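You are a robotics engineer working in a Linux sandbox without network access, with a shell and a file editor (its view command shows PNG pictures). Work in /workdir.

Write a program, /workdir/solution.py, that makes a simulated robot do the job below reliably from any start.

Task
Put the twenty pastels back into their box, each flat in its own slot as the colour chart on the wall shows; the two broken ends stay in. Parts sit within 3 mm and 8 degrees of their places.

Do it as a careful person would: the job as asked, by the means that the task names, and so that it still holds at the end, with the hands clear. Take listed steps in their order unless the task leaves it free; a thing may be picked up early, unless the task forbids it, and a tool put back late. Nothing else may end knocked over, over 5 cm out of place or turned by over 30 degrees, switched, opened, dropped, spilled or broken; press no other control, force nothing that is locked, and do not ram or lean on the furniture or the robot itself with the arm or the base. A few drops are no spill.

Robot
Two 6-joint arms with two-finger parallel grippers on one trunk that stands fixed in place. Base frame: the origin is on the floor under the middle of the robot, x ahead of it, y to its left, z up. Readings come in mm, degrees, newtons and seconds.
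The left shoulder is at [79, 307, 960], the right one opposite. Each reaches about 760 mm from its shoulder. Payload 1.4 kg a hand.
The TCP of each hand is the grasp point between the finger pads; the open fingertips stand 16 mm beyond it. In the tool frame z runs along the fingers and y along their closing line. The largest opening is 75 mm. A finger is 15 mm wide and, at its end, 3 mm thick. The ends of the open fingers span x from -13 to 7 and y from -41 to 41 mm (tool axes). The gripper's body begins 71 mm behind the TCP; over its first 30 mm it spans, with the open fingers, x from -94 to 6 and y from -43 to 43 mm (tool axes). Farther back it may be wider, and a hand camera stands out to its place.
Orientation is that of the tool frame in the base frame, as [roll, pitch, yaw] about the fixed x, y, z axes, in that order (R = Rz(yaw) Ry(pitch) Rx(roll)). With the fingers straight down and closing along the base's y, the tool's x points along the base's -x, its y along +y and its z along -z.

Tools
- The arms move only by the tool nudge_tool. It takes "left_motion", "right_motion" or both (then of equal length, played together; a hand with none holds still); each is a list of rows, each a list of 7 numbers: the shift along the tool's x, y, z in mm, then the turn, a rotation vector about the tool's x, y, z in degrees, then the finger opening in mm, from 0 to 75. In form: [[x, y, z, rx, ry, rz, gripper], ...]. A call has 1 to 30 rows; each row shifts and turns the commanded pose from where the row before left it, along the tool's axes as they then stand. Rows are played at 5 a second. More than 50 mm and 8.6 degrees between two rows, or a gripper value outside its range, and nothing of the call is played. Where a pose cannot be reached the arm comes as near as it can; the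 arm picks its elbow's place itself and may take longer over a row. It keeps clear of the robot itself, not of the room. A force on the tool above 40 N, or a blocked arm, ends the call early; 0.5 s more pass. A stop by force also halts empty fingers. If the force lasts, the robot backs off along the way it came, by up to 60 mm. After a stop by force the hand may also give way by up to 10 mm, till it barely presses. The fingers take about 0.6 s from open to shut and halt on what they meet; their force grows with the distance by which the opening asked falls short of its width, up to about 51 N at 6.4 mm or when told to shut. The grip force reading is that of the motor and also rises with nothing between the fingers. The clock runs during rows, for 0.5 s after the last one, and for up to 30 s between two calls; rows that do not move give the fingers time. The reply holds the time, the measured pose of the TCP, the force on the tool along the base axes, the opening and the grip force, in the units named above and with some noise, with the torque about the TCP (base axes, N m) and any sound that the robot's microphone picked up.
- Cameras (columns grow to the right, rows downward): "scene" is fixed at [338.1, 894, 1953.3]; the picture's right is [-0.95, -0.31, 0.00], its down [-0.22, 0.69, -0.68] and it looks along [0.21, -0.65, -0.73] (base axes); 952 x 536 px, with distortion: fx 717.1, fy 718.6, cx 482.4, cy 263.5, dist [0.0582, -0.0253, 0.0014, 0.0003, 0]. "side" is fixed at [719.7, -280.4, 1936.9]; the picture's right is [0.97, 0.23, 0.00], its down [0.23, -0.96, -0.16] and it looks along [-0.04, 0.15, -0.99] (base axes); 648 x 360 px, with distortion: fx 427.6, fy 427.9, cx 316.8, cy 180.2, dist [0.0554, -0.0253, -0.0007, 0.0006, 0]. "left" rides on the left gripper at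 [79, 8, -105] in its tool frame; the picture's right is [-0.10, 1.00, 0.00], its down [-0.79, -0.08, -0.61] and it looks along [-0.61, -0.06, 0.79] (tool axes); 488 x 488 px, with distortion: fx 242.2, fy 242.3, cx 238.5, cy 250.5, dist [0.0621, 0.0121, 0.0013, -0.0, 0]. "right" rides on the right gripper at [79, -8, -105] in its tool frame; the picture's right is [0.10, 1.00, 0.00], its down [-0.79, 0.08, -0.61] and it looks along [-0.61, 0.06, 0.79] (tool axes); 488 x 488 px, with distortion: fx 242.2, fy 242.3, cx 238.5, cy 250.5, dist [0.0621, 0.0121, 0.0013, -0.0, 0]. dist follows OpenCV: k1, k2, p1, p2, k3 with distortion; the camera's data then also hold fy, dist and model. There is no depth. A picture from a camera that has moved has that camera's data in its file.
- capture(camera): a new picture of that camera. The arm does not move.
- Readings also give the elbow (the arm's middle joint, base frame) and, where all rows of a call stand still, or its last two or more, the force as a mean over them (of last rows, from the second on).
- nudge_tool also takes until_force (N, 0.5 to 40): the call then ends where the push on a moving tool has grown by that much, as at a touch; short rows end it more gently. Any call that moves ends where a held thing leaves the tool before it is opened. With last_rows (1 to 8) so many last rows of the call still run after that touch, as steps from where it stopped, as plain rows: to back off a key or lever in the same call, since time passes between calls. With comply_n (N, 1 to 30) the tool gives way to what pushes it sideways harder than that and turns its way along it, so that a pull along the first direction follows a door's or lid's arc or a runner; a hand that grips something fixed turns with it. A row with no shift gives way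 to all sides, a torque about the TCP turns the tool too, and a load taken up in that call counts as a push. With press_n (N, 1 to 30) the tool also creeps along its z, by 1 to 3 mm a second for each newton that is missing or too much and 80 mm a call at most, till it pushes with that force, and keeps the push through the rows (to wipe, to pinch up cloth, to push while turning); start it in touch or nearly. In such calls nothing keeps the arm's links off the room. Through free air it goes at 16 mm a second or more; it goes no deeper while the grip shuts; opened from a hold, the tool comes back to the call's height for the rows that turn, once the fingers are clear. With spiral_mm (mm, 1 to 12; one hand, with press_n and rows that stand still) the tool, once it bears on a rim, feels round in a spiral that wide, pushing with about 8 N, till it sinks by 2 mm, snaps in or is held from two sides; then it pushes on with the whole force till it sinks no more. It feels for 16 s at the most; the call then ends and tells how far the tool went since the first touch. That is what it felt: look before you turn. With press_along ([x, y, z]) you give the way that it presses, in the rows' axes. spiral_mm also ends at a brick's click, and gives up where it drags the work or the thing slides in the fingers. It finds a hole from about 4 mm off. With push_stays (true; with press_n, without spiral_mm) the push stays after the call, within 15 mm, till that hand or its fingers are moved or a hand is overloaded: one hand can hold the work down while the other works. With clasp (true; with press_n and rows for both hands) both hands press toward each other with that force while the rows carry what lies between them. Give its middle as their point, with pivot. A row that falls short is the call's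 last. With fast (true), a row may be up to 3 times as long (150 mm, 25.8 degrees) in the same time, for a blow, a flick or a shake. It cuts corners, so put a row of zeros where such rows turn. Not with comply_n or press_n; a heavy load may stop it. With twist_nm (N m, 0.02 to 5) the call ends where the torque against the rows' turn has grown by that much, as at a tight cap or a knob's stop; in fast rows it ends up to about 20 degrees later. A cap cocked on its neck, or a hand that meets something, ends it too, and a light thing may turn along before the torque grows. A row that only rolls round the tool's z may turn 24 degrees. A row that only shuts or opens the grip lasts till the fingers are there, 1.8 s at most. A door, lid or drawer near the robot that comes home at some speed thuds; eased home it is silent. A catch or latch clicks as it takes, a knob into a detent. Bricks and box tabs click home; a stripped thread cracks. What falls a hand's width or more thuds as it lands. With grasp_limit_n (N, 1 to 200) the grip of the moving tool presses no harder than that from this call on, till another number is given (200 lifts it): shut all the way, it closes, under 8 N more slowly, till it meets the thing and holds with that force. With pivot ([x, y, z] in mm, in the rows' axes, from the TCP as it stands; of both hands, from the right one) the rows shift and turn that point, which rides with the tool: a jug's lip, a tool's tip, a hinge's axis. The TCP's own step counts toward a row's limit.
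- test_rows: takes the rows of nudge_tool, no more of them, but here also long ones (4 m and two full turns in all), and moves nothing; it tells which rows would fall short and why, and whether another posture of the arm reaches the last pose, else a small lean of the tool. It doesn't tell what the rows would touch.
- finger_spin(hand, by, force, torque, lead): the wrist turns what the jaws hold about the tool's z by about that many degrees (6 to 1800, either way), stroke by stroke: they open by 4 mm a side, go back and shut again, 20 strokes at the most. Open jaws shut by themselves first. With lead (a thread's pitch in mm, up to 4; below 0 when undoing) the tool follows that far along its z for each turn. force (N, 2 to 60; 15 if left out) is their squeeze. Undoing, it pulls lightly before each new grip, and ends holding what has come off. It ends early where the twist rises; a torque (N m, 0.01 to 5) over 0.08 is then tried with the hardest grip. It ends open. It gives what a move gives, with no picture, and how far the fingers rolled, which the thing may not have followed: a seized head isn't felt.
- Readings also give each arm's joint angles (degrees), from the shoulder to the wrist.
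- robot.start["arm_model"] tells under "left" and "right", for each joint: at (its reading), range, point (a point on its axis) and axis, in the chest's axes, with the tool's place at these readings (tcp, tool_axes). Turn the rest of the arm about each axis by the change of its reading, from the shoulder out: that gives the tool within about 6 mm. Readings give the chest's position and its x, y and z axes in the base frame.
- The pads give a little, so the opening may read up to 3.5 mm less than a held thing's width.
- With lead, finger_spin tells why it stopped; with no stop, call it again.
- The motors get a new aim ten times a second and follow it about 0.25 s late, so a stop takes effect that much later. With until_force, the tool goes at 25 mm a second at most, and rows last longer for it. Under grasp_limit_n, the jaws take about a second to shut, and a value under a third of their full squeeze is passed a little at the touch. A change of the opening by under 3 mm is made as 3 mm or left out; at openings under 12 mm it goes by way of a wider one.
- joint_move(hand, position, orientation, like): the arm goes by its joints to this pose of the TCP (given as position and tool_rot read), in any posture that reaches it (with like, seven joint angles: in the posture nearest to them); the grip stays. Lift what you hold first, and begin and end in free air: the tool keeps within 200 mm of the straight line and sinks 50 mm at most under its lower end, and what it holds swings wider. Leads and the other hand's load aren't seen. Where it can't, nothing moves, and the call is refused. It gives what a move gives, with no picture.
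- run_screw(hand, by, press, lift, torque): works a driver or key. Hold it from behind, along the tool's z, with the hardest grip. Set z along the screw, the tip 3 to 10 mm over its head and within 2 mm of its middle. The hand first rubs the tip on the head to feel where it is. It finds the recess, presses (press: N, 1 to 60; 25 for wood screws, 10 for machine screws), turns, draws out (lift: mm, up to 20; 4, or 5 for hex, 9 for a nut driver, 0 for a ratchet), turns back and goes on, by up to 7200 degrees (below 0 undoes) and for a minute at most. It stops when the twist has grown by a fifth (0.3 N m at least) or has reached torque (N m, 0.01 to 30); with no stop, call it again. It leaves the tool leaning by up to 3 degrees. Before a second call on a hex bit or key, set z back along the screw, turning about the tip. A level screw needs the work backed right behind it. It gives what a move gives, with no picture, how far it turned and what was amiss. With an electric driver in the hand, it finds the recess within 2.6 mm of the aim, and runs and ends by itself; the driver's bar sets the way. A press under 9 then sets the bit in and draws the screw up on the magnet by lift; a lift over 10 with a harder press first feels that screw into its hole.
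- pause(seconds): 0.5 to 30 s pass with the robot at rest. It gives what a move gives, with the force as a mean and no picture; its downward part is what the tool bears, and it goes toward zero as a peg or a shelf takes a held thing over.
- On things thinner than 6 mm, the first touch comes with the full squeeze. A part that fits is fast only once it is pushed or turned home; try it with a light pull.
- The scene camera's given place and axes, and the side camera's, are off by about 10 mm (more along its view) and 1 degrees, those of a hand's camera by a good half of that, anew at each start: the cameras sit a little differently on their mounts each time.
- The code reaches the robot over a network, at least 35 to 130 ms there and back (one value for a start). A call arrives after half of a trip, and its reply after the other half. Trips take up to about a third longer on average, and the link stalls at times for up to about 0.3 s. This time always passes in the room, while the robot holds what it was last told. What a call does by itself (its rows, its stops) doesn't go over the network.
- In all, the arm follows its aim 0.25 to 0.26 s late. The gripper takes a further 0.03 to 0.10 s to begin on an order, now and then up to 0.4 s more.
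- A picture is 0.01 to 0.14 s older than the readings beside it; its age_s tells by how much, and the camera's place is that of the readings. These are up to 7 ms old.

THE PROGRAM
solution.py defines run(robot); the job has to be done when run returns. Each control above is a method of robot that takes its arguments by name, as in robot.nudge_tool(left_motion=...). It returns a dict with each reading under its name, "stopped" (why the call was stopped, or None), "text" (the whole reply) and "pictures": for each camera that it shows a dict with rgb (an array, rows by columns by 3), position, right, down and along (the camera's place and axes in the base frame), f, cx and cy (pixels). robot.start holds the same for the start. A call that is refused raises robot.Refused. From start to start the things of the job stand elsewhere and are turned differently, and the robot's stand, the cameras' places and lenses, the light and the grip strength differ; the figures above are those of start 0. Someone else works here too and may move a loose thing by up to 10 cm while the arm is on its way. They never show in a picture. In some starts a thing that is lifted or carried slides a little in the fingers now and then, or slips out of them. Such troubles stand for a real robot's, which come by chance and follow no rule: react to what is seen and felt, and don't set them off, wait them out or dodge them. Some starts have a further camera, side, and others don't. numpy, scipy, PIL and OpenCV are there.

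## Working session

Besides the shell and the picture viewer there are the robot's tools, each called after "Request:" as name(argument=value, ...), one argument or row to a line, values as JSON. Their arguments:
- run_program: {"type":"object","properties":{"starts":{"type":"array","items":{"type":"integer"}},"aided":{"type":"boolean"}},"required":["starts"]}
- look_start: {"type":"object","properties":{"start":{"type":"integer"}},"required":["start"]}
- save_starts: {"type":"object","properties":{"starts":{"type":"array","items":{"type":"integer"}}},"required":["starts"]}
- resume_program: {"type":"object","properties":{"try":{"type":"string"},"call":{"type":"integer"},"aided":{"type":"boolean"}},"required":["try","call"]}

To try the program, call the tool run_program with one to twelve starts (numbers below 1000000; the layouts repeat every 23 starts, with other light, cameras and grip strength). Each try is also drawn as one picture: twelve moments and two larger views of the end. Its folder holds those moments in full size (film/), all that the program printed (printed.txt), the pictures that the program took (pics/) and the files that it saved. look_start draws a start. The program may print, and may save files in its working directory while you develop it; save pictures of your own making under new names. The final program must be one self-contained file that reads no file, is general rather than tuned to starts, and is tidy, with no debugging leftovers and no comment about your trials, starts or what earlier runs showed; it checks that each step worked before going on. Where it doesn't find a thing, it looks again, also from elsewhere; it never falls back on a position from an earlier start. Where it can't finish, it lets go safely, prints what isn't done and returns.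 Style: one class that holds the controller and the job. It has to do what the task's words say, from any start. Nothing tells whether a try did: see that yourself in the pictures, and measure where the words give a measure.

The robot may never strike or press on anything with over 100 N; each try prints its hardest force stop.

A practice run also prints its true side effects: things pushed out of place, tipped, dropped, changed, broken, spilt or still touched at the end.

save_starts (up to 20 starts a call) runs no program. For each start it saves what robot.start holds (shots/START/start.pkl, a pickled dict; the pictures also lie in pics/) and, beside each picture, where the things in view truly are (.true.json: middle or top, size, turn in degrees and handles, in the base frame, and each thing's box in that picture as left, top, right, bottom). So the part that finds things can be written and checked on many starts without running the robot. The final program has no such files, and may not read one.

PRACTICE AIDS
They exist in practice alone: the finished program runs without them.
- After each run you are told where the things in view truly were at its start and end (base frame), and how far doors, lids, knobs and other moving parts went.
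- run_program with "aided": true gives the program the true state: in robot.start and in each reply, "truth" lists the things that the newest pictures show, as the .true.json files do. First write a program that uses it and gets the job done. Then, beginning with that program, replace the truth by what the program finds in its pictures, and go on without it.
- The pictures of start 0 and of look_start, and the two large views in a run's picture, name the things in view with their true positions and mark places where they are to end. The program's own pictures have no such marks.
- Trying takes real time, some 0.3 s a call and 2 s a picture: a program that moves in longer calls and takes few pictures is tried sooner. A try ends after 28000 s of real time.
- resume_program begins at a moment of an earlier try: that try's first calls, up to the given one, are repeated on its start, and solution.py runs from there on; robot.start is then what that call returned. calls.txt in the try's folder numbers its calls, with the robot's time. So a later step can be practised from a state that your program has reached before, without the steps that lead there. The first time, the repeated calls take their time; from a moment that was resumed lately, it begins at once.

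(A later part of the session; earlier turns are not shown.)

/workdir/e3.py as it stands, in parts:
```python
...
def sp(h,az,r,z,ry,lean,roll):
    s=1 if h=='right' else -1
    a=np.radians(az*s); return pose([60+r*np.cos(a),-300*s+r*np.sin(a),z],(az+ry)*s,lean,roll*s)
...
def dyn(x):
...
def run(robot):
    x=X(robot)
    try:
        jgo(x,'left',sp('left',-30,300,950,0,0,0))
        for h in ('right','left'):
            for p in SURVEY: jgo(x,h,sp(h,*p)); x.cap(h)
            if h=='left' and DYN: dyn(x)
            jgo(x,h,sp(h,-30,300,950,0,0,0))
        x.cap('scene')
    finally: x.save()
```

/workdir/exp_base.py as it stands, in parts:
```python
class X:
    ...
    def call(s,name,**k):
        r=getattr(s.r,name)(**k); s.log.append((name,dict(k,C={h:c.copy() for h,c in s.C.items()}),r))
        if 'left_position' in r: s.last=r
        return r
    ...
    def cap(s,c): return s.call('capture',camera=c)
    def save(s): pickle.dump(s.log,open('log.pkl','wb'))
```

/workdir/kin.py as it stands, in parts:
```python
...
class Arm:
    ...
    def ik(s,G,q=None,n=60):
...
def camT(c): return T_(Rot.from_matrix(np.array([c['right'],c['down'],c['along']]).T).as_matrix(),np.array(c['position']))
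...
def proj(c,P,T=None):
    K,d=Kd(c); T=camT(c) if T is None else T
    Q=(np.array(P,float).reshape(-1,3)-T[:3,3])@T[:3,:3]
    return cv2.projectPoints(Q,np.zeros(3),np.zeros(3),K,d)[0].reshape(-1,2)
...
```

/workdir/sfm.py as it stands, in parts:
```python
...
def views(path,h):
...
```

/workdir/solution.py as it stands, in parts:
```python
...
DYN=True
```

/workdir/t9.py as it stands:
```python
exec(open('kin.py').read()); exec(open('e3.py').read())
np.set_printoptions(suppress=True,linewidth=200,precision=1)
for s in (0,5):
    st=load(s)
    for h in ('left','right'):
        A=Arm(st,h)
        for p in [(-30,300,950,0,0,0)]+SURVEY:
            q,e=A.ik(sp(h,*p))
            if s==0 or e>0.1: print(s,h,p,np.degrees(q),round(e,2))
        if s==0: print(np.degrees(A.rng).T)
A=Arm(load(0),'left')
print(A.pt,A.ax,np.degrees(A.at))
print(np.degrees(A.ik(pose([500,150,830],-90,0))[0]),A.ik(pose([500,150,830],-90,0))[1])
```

Request:
run_program(
  starts=[0,35],
)

```text
start 0: the program ran to its end; ended at 260 s after 155 calls; force stops 0; side effects: none; picture: runs/006_start0/film.png
truly, at the start (base frame, mm): black pastel middle [522.0, 9.0, 765.0], turned 21.0 degrees; dark grey pastel middle [420.0, 116.0, 765.0], turned 177.0 degrees; umber pastel middle [564.0, 161.0, 765.0], turned 155.0 degrees; navy blue pastel middle [545.0, 62.0, 765.0], turned -149.0 degrees; royal blue pastel middle [451.0, -322.0, 765.0], turned 9.0 degrees; sky blue pastel middle [571.0, -69.0, 765.0], turned -178.0 degrees; dark green pastel middle [499.0, -62.0, 765.0], turned -151.0 degrees; teal pastel middle [566.0, -366.0, 765.0], turned 138.0 degrees; light green pastel middle [430.0, -264.0, 765.0], turned -147.0 degrees; yellow pastel middle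 [448.0, 255.0, 765.0], turned 1.0 degrees; dark brown pastel middle [396.0, -41.0, 765.0], turned 116.0 degrees; sienna pastel middle [576.0, -209.0, 765.0], turned 114.0 degrees; violet pastel middle [604.0, 88.0, 765.0], turned 115.0 degrees; magenta pastel middle [408.0, -176.0, 765.0], turned -162.0 degrees; red pastel middle [529.0, -195.0, 765.0], turned 112.0 degrees; dark orange pastel middle [429.0, 42.0, 765.0], turned 121.0 degrees
truly, at the end (base frame, mm): black pastel middle [522.0, 9.0, 765.0], turned 21.0 degrees; dark grey pastel middle [420.0, 116.0, 765.0], turned 177.0 degrees; umber pastel middle [564.0, 161.0, 765.0], turned 155.0 degrees; navy blue pastel middle [545.0, 62.0, 765.0], turned -149.0 degrees; royal blue pastel middle [451.0, -322.0, 765.0], turned 9.0 degrees; sky blue pastel middle [571.0, -69.0, 765.0], turned -178.0 degrees; dark green pastel middle [499.0, -62.0, 765.0], turned -151.0 degrees; teal pastel middle [566.0, -366.0, 765.0], turned 138.0 degrees; light green pastel middle [430.0, -264.0, 765.0], turned -147.0 degrees; yellow pastel middle [448.0, 255.0, 765.0], turned 1.0 degrees; dark brown pastel middle [396.0, -41.0, 765.0], turned 116.0 degrees; sienna pastel middle [576.0, -209.0, 765.0], turned 114.0 degrees; violet pastel middle [604.0, 88.0, 765.0], turned 115.0 degrees; magenta pastel middle [408.0, -176.0, 765.0], turned -162.0 degrees; red pastel middle [529.0, -195.0, 765.0], turned 112.0 degrees; dark orange pastel middle [429.0, 42.0, 765.0], turned 121.0 degrees
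] | [ 0.01  0.14  0.28 -0.57 -0.56 -0.31]
pulse 2 1 [ 0.17  0.09  0.04 -0.02 -0.03  0.04] | [ 0.11  0.22  0.17  0.03 -0.19 -0.00] | [-0.15 -0.16 -0.07 -0.96  0.30 -0.04] | [ 0.35  0.48  0.35 -0.06 -0.37 -0.19] | [-0.03  0.01  0.04 -0.02 -0.08 -0.01] | [ 0.18  0.01  0.07 -0.37 -0.35 -0.17]
pulse 2 1.25 [ 0.12 -0.04  0.00 -0.08  0.02 -0.05] | [ 0.02  0.25  0.57 -0.00  0.02 -0.08] | [ 0.43 -0.06  0.13 -0.46 -0.06  0.16] | [ 0.22  0.69  0.47 -0.02 -0.08 -0.22] | [ 0.07  0.10  0.01 -0.08 -0.02 -0.01] | [ 0.05  0.01 -0.04 -0.51 -0.29 -0.46]
pulse 2 1.5 [ 0.16  0.15  0.14 -0.10  0.05  0.03] | [ 0.35  0.10  0.40 -0.40 -0.25 -0.34] | [ 0.93  0.98  0.53  0.02  0.05 -0.02] | [ 0.27  0.33  0.40 -0.45 -0.41 -0.40] | [ 0.20  0.15  0.14 -0.14 -0.13 -0.02] | [ 0.16  0.06  0.26 -0.59 -0.52 -0.33]
pulse 2 1.8 [ 0.40  0.32  0.35 -0.13 -0.15 -0.05] | [ 1.31  0.68  0.10 -0.51 -0.68 -0.85] | [ 0.50  0.10  0.03 -0.82 -0.44  0.21] | [ 0.81  0.32  0.05 -0.08 -0.37 -0.73] | [ 0.23  0.79  0.88 -0.27 -0.27 -0.23] | [ 0.52  0.17  0.14 -0.64 -0.63 -0.60]
pulse 2 2.2 [ 0.42  0.46  0.49 -0.42 -0.28 -0.18] | [ 1.93  0.25  0.09 -1.35 -1.61 -1.46] | [ 0.97 -0.08  0.11 -0.72 -0.59 -0.85] | [ 0.94  0.17 -0.05 -0.24 -0.61 -0.27] | [ 0.55  1.15  1.23 -0.43 -0.45 -0.47] | [ 0.55  0.12  0.04 -0.91 -0.96 -0.96]
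appr 2 [-0.10 -1.15  1.08 -0.57 -0.90 -0.84] [ 0.01  0.05 -0.15  0.15  0.09  0.11] [-7.7, 2.4, -0.6]
appr 2 [-0.29 -0.97  0.95 -0.70 -0.54 -1.10] [ 0.01  0.03 -0.04  0.09  0.07  0.11] [-5.2, 1.1, 0.4]
appr 2 [-0.18 -0.73  0.44 -0.09 -0.61 -0.72] [ 0.01 -0.01  0.00  0.01  0.10  0.11] [-6.4, 1.7, -0.2]
appr 2 [-0.19 -1.11  0.78 -0.33 -0.90 -0.99] [ 0.02 -0.06  0.11 -0.03  0.10  0.02] [-7.9, 1.5, -0.2]
appr 2 [ 0.15 -0.83  0.42 -0.23 -0.64 -0.90] [ 0.02 -0.02  0.02 -0.02  0.14  0.02] [-10.3, 3.9, -0.5]
appr 2 [-0.35 -1.07  1.15 -0.72 -0.66 -1.07] [ 0.01  0.17 -0.30  0.33  0.02  0.11] [-7.0, 0.7, 0.7]
appr 6 [-0.31 -1.08  0.90 -0.49 -0.67 -0.85] [ 0.11  0.14 -0.08  0.11  0.13  0.01] [-5.7, 3.1, 0.4]
appr 6 [-0.23 -0.70  0.37 -0.02 -0.52 -0.61] [ 0.00 -0.01  0.04 -0.03  0.00  0.00] [-4.2, 1.2, -0.1]
appr 6 [-0.27 -1.05  0.68 -0.28 -0.55 -0.75] [-0.00  0.02 -0.04  0.02 -0.00 -0.00] [-7.6, 2.0, 0.3]
appr 6 [-0.24 -1.26  1.05 -0.48 -0.76 -0.81] [ 0.01  0.00 -0.01  0.00  0.00  0.01] [-10.1, 2.2, -0.9]
appr 6 [-0.26 -1.27  1.13 -0.58 -0.70 -0.72] [ 0.02  0.01 -0.02 -0.07  0.07  0.12] [-8.2, 3.2, 1.1]
appr 6 [-0.33 -1.33  1.08 -0.62 -0.71 -0.87] [ 0.01  0.12 -0.21  0.17  0.05  0.01] [-7.3, 3.3, -0.5]

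start 35: the program ran to its end; ended at 260 s after 155 calls; force stops 0; side effects: none; picture: runs/006_start35/film.png
truly, at the start (base frame, mm): black pastel middle [550.0, 159.0, 765.0], turned -91.0 degrees; dark grey pastel middle [477.0, 69.0, 765.0], turned 71.0 degrees; umber pastel middle [560.0, 28.0, 765.0], turned -1.0 degrees; navy blue pastel middle [554.0, -298.0, 765.0], turned -147.0 degrees; royal blue pastel middle [492.0, -322.0, 765.0], turned 122.0 degrees; sky blue pastel middle [568.0, -24.0, 765.0], turned -66.0 degrees; dark green pastel middle [393.0, 126.0, 765.0], turned 131.0 degrees; teal pastel middle [424.0, -368.0, 765.0], turned 65.0 degrees; light green pastel middle [458.0, -485.0, 765.0], turned 110.0 degrees; yellow pastel middle [499.0, -145.0, 765.0], turned -20.0 degrees; dark brown pastel middle [573.0, -393.0, 765.0], turned -53.0 degrees; sienna pastel middle [596.0, -476.0, 765.0], turned -69.0 degrees; violet pastel middle [508.0, -20.0, 765.0], turned 80.0 degrees; magenta pastel middle [535.0, 81.0, 765.0], turned 97.0 degrees; red pastel middle [538.0, -462.0, 765.0], turned 116.0 degrees; dark orange pastel middle [453.0, -77.0, 765.0], turned 119.0 degrees
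truly, at the end (base frame, mm): black pastel middle [550.0, 159.0, 765.0], turned -91.0 degrees; dark grey pastel middle [477.0, 69.0, 765.0], turned 71.0 degrees; umber pastel middle [560.0, 28.0, 765.0], turned -1.0 degrees; navy blue pastel middle [554.0, -298.0, 765.0], turned -147.0 degrees; royal blue pastel middle [492.0, -322.0, 765.0], turned 122.0 degrees; sky blue pastel middle [568.0, -24.0, 765.0], turned -66.0 degrees; dark green pastel middle [393.0, 126.0, 765.0], turned 131.0 degrees; teal pastel middle [424.0, -368.0, 765.0], turned 65.0 degrees; light green pastel middle [458.0, -485.0, 765.0], turned 110.0 degrees; yellow pastel middle [499.0, -145.0, 765.0], turned -20.0 degrees; dark brown pastel middle [573.0, -393.0, 765.0], turned -53.0 degrees; sienna pastel middle [596.0, -476.0, 765.0], turned -69.0 degrees; violet pastel middle [508.0, -20.0, 765.0], turned 80.0 degrees; magenta pastel middle [535.0, 81.0, 765.0], turned 97.0 degrees; red pastel middle [538.0, -462.0, 765.0], turned 116.0 degrees; dark orange pastel middle [453.0, -77.0, 765.0], turned 119.0 degrees
 -0.10] | [ 0.11  0.20  0.11 -0.41 -0.32 -0.48]
pulse 2 1 [ 0.03  0.02  0.03 -0.15 -0.08  0.01] | [ 0.43  0.06  0.01 -0.03  0.09 -0.05] | [ 0.11  0.08  0.07 -0.19 -0.21  0.09] | [ 0.63  0.40  0.27 -0.13  0.17 -0.05] | [ 0.01  0.01  0.10 -0.02 -0.07  0.06] | [-0.00  0.05 -0.03 -0.48 -0.38 -0.38]
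pulse 2 1.25 [ 0.02  0.06 -0.14 -0.29 -0.09 -0.20] | [ 0.11  0.09  0.24 -0.06 -0.02  0.09] | [ 0.23  0.09  0.09 -0.44  0.25 -0.21] | [ 0.39  0.48  0.43 -0.20 -0.68 -0.17] | [-0.04  0.10  0.06 -0.06  0.02 -0.12] | [ 0.06  0.02  0.03 -0.76 -0.52 -0.64]
pulse 2 1.5 [-0.04  0.00 -0.06 -0.36 -0.19 -0.07] | [ 0.72  1.02 -0.04 -0.07  0.10 -0.23] | [ 0.09 -0.57  0.12 -0.77 -0.63 -0.06] | [ 0.51  1.06 -0.08 -0.11 -0.07 -0.71] | [ 0.23  0.18  0.01 -0.18 -0.15 -0.16] | [ 0.08  0.05 -0.05 -0.88 -0.56 -0.56]
pulse 2 1.8 [ 0.04  0.15  0.20 -0.21 -0.33 -0.20] | [ 0.64  0.04 -0.02 -0.43 -0.27 -0.16] | [ 0.35  0.09  0.17 -0.70 -0.67 -0.92] | [ 0.90 -0.01 -0.12 -0.54 -0.40 -0.34] | [ 0.49  0.50  0.52 -0.26 -0.29 -0.18] | [ 0.34 -0.04  0.00 -0.80 -0.67 -0.81]
pulse 2 2.2 [ 0.24  0.43  0.48 -0.44 -0.37 -0.32] | [ 2.07  0.52  0.27 -0.85 -0.99 -1.12] | [-1.06  0.13 -0.12 -1.45 -1.22 -1.36] | [ 1.62  0.38  0.36 -0.14 -0.72 -0.34] | [ 0.71  1.27  1.30 -0.44 -0.41 -0.50] | [ 0.31  0.34  0.27 -1.00 -1.00 -1.08]
appr 2 [-0.35 -1.44  1.26 -0.85 -0.79 -0.99] [-0.02 -0.03  0.04 -0.00  0.00  0.08] [-6.8, 3.6, 0.2]
appr 2 [-0.50 -0.89  0.75 -0.45 -0.83 -1.01] [ 0.02  0.06 -0.13  0.21  0.14  0.01] [-5.4, 0.9, 0.3]
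appr 2 [-0.24 -1.19  1.04 -0.62 -0.62 -0.99] [ 0.01  0.03 -0.08  0.05  0.10  0.11] [-7.4, 2.2, -0.5]
appr 2 [-0.33 -0.99  0.49 -0.45 -0.86 -1.22] [ 0.01  0.08 -0.17  0.21  0.19  0.30] [-7.9, 1.8, 0.9]
appr 2 [-0.19 -0.95  0.03 -0.20 -0.76 -0.93] [ 0.01 -0.03  0.07 -0.05  0.14  0.01] [-6.7, 3.5, -0.1]
appr 2 [-0.31 -0.46 -0.10  0.02 -0.65 -1.23] [-0.02 -0.03  0.03  0.00  0.00  0.08] [-5.7, 1.3, -0.6]
appr 6 [-0.43 -1.42  1.15 -0.67 -0.75 -0.87] [-0.00  0.05 -0.04  0.22 -0.00 -0.00] [-6.2, 4.6, 0.3]
appr 6 [-0.33 -0.96  0.39 -0.09 -0.55 -1.01] [ 0.02 -0.05  0.06  0.02  0.10  0.02] [-6.6, 2.2, 0.3]
appr 6 [-0.44 -0.91  0.32 -0.08 -0.78 -1.11] [ 0.04 -0.04  0.05 -0.05  0.09  0.03] [-6.4, 2.2, 0.8]
appr 6 [-0.33 -1.10 -0.09 -0.08 -0.63 -1.10] [ 0.00 -0.03  0.08 -0.05  0.00  0.00] [-5.6, 1.2, 1.4]
appr 6 [-0.49 -1.45  1.03 -0.51 -0.80 -1.25] [ 0.01  0.00 -0.02  0.02  0.00  0.01] [-7.6, 3.3, 0.0]
appr 6 [-0.36 -1.41  0.88 -0.52 -0.58 -1.09] [-0.00  0.35 -0.59  0.60 -0.03  0.19] [-9.6, 2.7, 1.0]
```

```bash
cd /workdir && ls runs/006_start0 runs/006_start0/pics | head -60 && cat runs/006_start0/printed.txt | head -12
```

```text
runs/006_start0:
calls.txt
film
film.png
log.pkl
pics
printed.txt
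solution.py

runs/006_start0/pics:
000_left.json
000_left.png
000_right.json
000_right.png
000_scene.json
000_scene.png
000_side.json
000_side.png
003_right.json
003_right.png
006_right.json
006_right.png
008_right.json
008_right.png
010_right.json
010_right.png
013_right.json
013_right.png
015_right.json
015_right.png
019_right.json
019_right.png
022_right.json
022_right.png
025_right.json
025_right.png
027_right.json
027_right.png
031_right.json
031_right.png
034_right.json
034_right.png
038_left.json
038_left.png
040_left.json
040_left.png
043_left.json
043_left.png
045_left.json
045_left.png
047_left.json
047_left.png
050_left.json
050_left.png
054_left.json
054_left.png
057_left.json
057_left.png
060_left.json
060_left.png
pulse 1 1 [ 0.08  0.08  0.15 -0.05  0.01 -0.02] | [-0.06  0.01  0.09 -0.12 -0.00 -0.02] | [ 0.17  0.03 -0.16  0.18  0.00  0.02] | [-0.10 -0.04  0.19 -0.19 -0.00  0.00] | [-0.00  0.00  0.05 -0.05  0.00  0.00] | [ 0.08 -0.02  0.05 -0.05 -0.19 -0.12]
pulse 1 1.25 [ 0.05  0.09  0.14 -0.11 -0.06 -0.01] | [ 0.15 -0.10  0.02 -0.02  0.06  0.06] | [-0.22  0.19 -0.02 -0.03 -0.08 -0.14] | [ 0.29  0.05  0.22  0.01  0.03  0.08] | [ 0.01  0.05  0.01 -0.09  0.01  0.00] | [ 0.06 -0.01  0.04 -0.11 -0.36 -0.21]
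pulse 1 1.5 [ 0.11  0.03  0.10 -0.07 -0.09  0.01] | [ 0.00  0.09  0.20 -0.00 -0.01 -0.08] | [ 0.22  0.03 -0.24 -0.06  0.06  0.13] | [-0.09  0.01  0.26  0.02 -0.05 -0.14] | [ 0.05  0.05  0.01 -0.09  0.01  0.04] | [ 0.01  0.03  0.01 -0.17 -0.29 -0.19]
pulse 1 1.8 [-0.07  0.08  0.03 -0.28 -0.12 -0.06] | [ 0.10 -0.08 -0.09 -0.57 -0.04 -0.16] | [ 0.13  0.90  1.24  0.11  0.24  0.09] | [ 0.34  0.02 -0.03 -0.47 -0.20 -0.19] | [ 0.08  0.18  0.07 -0.12  0.02 -0.10] | [-0.06  0.10 -0.03 -0.51 -0.42 -0.27]
pulse 1 2.2 [ 0.07  0.24  0.26 -0.18 -0.29  0.11] | [ 0.68  1.10  1.03  0.03 -0.01 -0.02] | [ 0.34  0.27 -0.27 -1.35 -1.02 -0.46] | [ 0.44  0.68  0.98  0.16 -0.13 -0.05] | [ 0.17  0.25  0.25 -0.12 -0.14  0.02] | [ 0.01  0.14  0.28 -0.57 -0.56 -0.31]
pulse 2 1 [ 0.17  0.09  0.04 -0.02 -0.03  0.04] | [ 0.11  0.22  0.17  0.03 -0.19 -0.00] | [-0.15 -0.16 -0.07 -0.96  0.30 -0.04] | [ 0.35  0.48  0.35 -0.06 -0.37 -0.19] | [-0.03  0.01  0.04 -0.02 -0.08 -0.01] | [ 0.18  0.01  0.07 -0.37 -0.35 -0.17]
pulse 2 1.25 [ 0.12 -0.04  0.00 -0.08  0.02 -0.05] | [ 0.02  0.25  0.57 -0.00  0.02 -0.08] | [ 0.43 -0.06  0.13 -0.46 -0.06  0.16] | [ 0.22  0.69  0.47 -0.02 -0.08 -0.22] | [ 0.07  0.10  0.01 -0.08 -0.02 -0.01] | [ 0.05  0.01 -0.04 -0.51 -0.29 -0.46]
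pulse 2 1.5 [ 0.16  0.15  0.14 -0.10  0.05  0.03] | [ 0.35  0.10  0.40 -0.40 -0.25 -0.34] | [ 0.93  0.98  0.53  0.02  0.05 -0.02] | [ 0.27  0.33  0.40 -0.45 -0.41 -0.40] | [ 0.20  0.15  0.14 -0.14 -0.13 -0.02] | [ 0.16  0.06  0.26 -0.59 -0.52 -0.33]
pulse 2 1.8 [ 0.40  0.32  0.35 -0.13 -0.15 -0.05] | [ 1.31  0.68  0.10 -0.51 -0.68 -0.85] | [ 0.50  0.10  0.03 -0.82 -0.44  0.21] | [ 0.81  0.32  0.05 -0.08 -0.37 -0.73] | [ 0.23  0.79  0.88 -0.27 -0.27 -0.23] | [ 0.52  0.17  0.14 -0.64 -0.63 -0.60]
pulse 2 2.2 [ 0.42  0.46  0.49 -0.42 -0.28 -0.18] | [ 1.93  0.25  0.09 -1.35 -1.61 -1.46] | [ 0.97 -0.08  0.11 -0.72 -0.59 -0.85] | [ 0.94  0.17 -0.05 -0.24 -0.61 -0.27] | [ 0.55  1.15  1.23 -0.43 -0.45 -0.47] | [ 0.55  0.12  0.04 -0.91 -0.96 -0.96]
appr 2 [-0.10 -1.15  1.08 -0.57 -0.90 -0.84] [ 0.01  0.05 -0.15  0.15  0.09  0.11] [-7.7, 2.4, -0.6]
appr 2 [-0.29 -0.97  0.95 -0.70 -0.54 -1.10] [ 0.01  0.03 -0.04  0.09  0.07  0.11] [-5.2, 1.1, 0.4]
```

View /workdir/runs/006_start0/film.png

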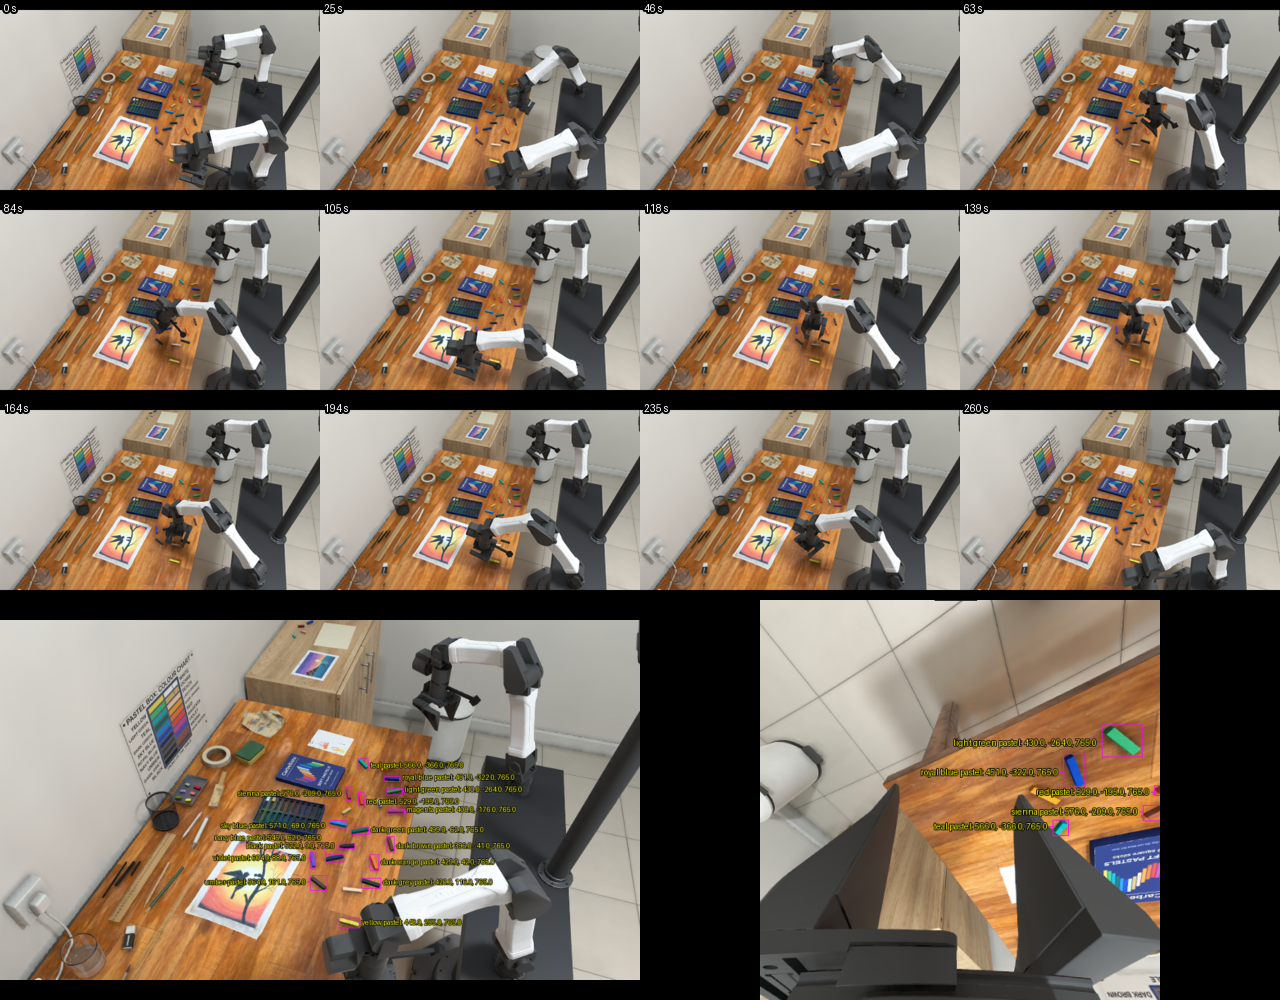

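```bash
cd /workdir
cat > t10.py <<'E'
from sfm import *
out=[]
for h in ('right','left'):
    st,A,V=views(sys.argv[1]+'/log.pkl',h)
    ims=[cv2.resize(v['c']['rgb'][:340],None,fx=.66,fy=.66,interpolation=cv2.INTER_AREA) for v in V]
    out+=[np.hstack(ims[:6]),np.hstack(ims[6:12])]
Image.fromarray(np.vstack(out)).save('v/a.png')
E
python3 t10.py runs/006_start35
```

```text
(no output)
```

View /workdir/v/a.png

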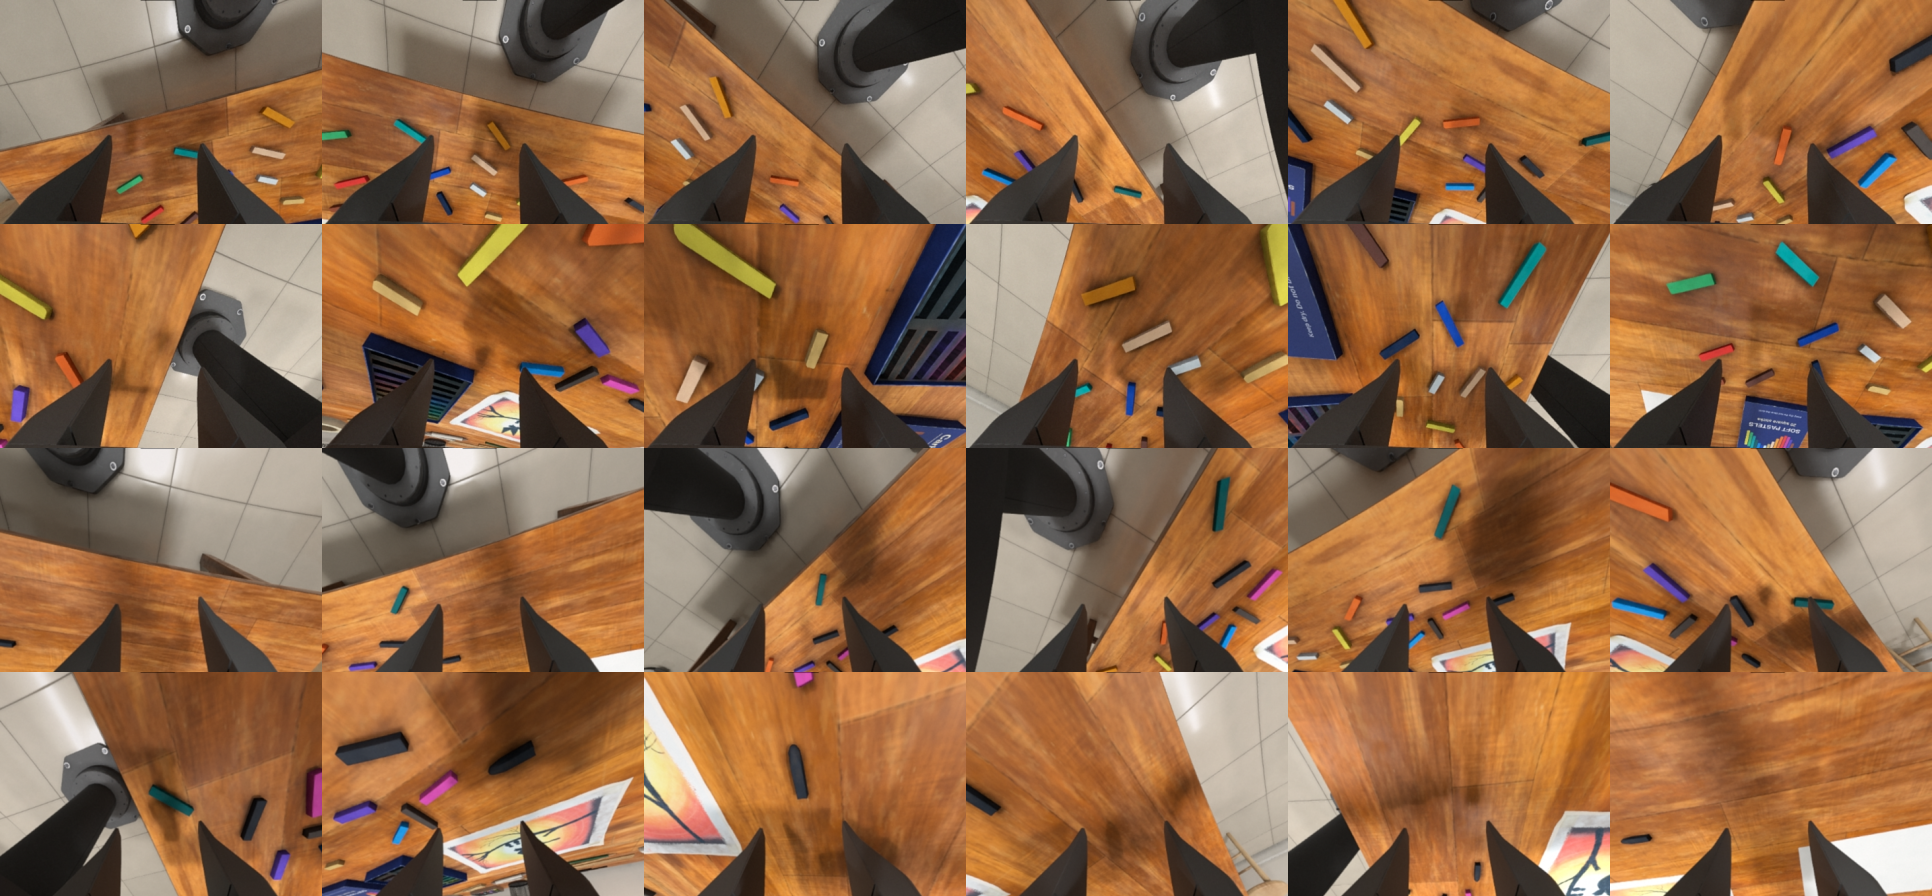

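```bash
cd /workdir && cat > t11.py <<'E'
from sfm import *
exec(open('e3.py').read())
st,A,V=views('runs/006_start35/log.pkl','right')
mx=np.percentile([v['c']['rgb'].max(2) for v in V],85,axis=0)
free=cv2.erode((mx>80).astype(np.uint8),np.ones((25,25))); free[340:]=0; free[:12]=0; free[:,:12]=0; free[:,-12:]=0
X0=np.linalg.inv(V[0]['M'])@camT(V[0]['c'])
xs=np.arange(280,641,15); ys=np.arange(-520,61,15); X,Y=np.meshgrid(xs,ys,indexing='ij'); P=np.c_[X.ravel(),Y.ravel(),np.full(X.size,770.)]
def cov(p):
    G=sp('right',*p); q,e=A.ik(G)
    if e>.1 or q[2]<np.radians(28) or q[3]>np.radians(83) or abs(q[5])>np.radians(112): return None
    T=G@X0; uv=proj(V[0]['c'],P,T); Q=P-T[:3,3]; ang=np.degrees(np.arctan2(np.hypot(Q[:,0],Q[:,1]),-Q[:,2]))
    ok=(uv>0).all(1)&(uv<487).all(1)&(Q@T[:3,2]>30); ok[ok]=free[uv[ok,1].astype(int),uv[ok,0].astype(int)]>0
    return ok*np.clip((58-ang)/20,0,1)
import itertools
C={}
for p in itertools.product(range(-32,57,8),(400,450,490,530),(900,),(-100,-50,0,50,100),(-10,0,10,20),(0,)):
    c=cov(p)
    if c is not None: C[p]=c
K=list(C); M=np.array([C[k] for k in K]); print(len(K))
sc=lambda t:(1-np.exp(-1.5*t)).sum(-1)
S=[]
for i in range(9): S.append(sc(M[S].sum(0)+M).argmax())
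for it in range(5):
    for i in range(9): S[i]=sc(M[S[:i]+S[i+1:]].sum(0)+M).argmax()
print(sorted([K[s] for s in S],key=lambda p:(p[3],p[0]))); t=M[S].sum(0).reshape(X.shape)
for r in t[::-2]: print(''.join(str(int(min(9,a+.3))) for a in r[::-1]))
E
python3 t11.py
```

```text
552
[(0, 400, 900, -100, -10, 0), (32, 450, 900, -100, -10, 0), (-8, 400, 900, -50, -10, 0), (8, 400, 900, -50, -10, 0), (24, 450, 900, 50, 0, 0), (-16, 400, 900, 100, -10, 0), (-16, 490, 900, 100, 0, 0), (32, 490, 900, 100, -10, 0), (32, 400, 900, 100, -10, 0)]
222222211111111111122222222211222211111
222222221122222123322233331222122222221
222223333232222244422334433332223333222
333444443333343444433334432223433333332
223444444455545544444445432333233333333
224444455555555566555445555544444444333
334444555555555667654444433333444444222
222223444555555666564444333334443333222
222233323344444555435544344555544333222
133333333343334554433443222333444444221
223333333343444454333333322223333332222
221223333233344533233322232332222222222
111122232222122222122222233322222211111
```

```bash
cd /workdir && python3 - <<'E'
s=open('e3.py').read().split('\n')
s[1 if not s[0] else 0]='SURVEY=[(-16,400,900,100,-10,0),(-16,490,900,100,0,0),(32,490,900,100,-10,0),(32,400,900,100,-10,0),(24,450,900,50,0,0),(22,560,880,0,30,0),(32,450,900,-100,-10,0),(28,460,820,-70,0,12),(0,400,900,-100,-10,0),(8,400,900,-50,-10,0),(-8,400,900,-50,-10,0),(14,440,820,10,0,0)]'
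t='\n'.join(s).replace("""            if h=='left' and DYN: dyn(x)""","""            if h=='left' and DYN: dyn(x)
            x.call('nudge_tool',**{h+'_motion':[[0,0,0,0,0,0,20]]*6}); x.cap(h)""")
open('e3.py','w').write(t)
E
python3 t9.py | head -14; (cat kin.py exp_base.py e3.py; echo; echo "DYN=False") > solution.py
```

```text
0 left (-30, 300, 950, 0, 0, 0) [-30.   16.   93.2  70.9  90.   -0. ] 0.0
0 left (-16, 400, 900, 100, -10, 0) [ -5.6  29.2  88.4  62.5 100.  -89.6] 0.0
0 left (-16, 490, 900, 100, 0, 0) [-10.9  53.8  44.4  81.8  90.  -94.9] 0.0
0 left (32, 490, 900, 100, -10, 0) [ 40.5  52.8  48.6  78.3 100.  -91.5] 0.04
0 left (32, 400, 900, 100, -10, 0) [ 42.4  29.3  88.3  62.5 100.  -89.6] 0.03
0 left (24, 450, 900, 50, 0, 0) [ 28.   51.9  48.   80.2  90.  -46. ] 0.0
0 left (22, 560, 880, 0, 30, 0) [22.  51.3 55.9 42.8 90.   0. ] 0.01
0 left (32, 450, 900, -100, -10, 0) [22.8 40.8 69.8 69.3 80.  90.8] 0.0
0 left (28, 460, 820, -70, 0, 12) [21.2 42.8 83.9 42.6 84.6 63.7] 0.0
0 left (0, 400, 900, -100, -10, 0) [-10.4  29.2  88.4  62.5  80.   89.6] 0.01
0 left (8, 400, 900, -50, -10, 0) [ 0.9 45.2 62.3 79.8 83.2 42.5] 0.0
0 left (-8, 400, 900, -50, -10, 0) [-15.1  45.2  62.3  79.8  83.2  42.5] 0.01
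0 left (14, 440, 820, 10, 0, 0) [14.9 55.  60.5 64.5 90.  -9.1] 0.0
[[-148.  -88.    2.  -88.    2. -118.]
```

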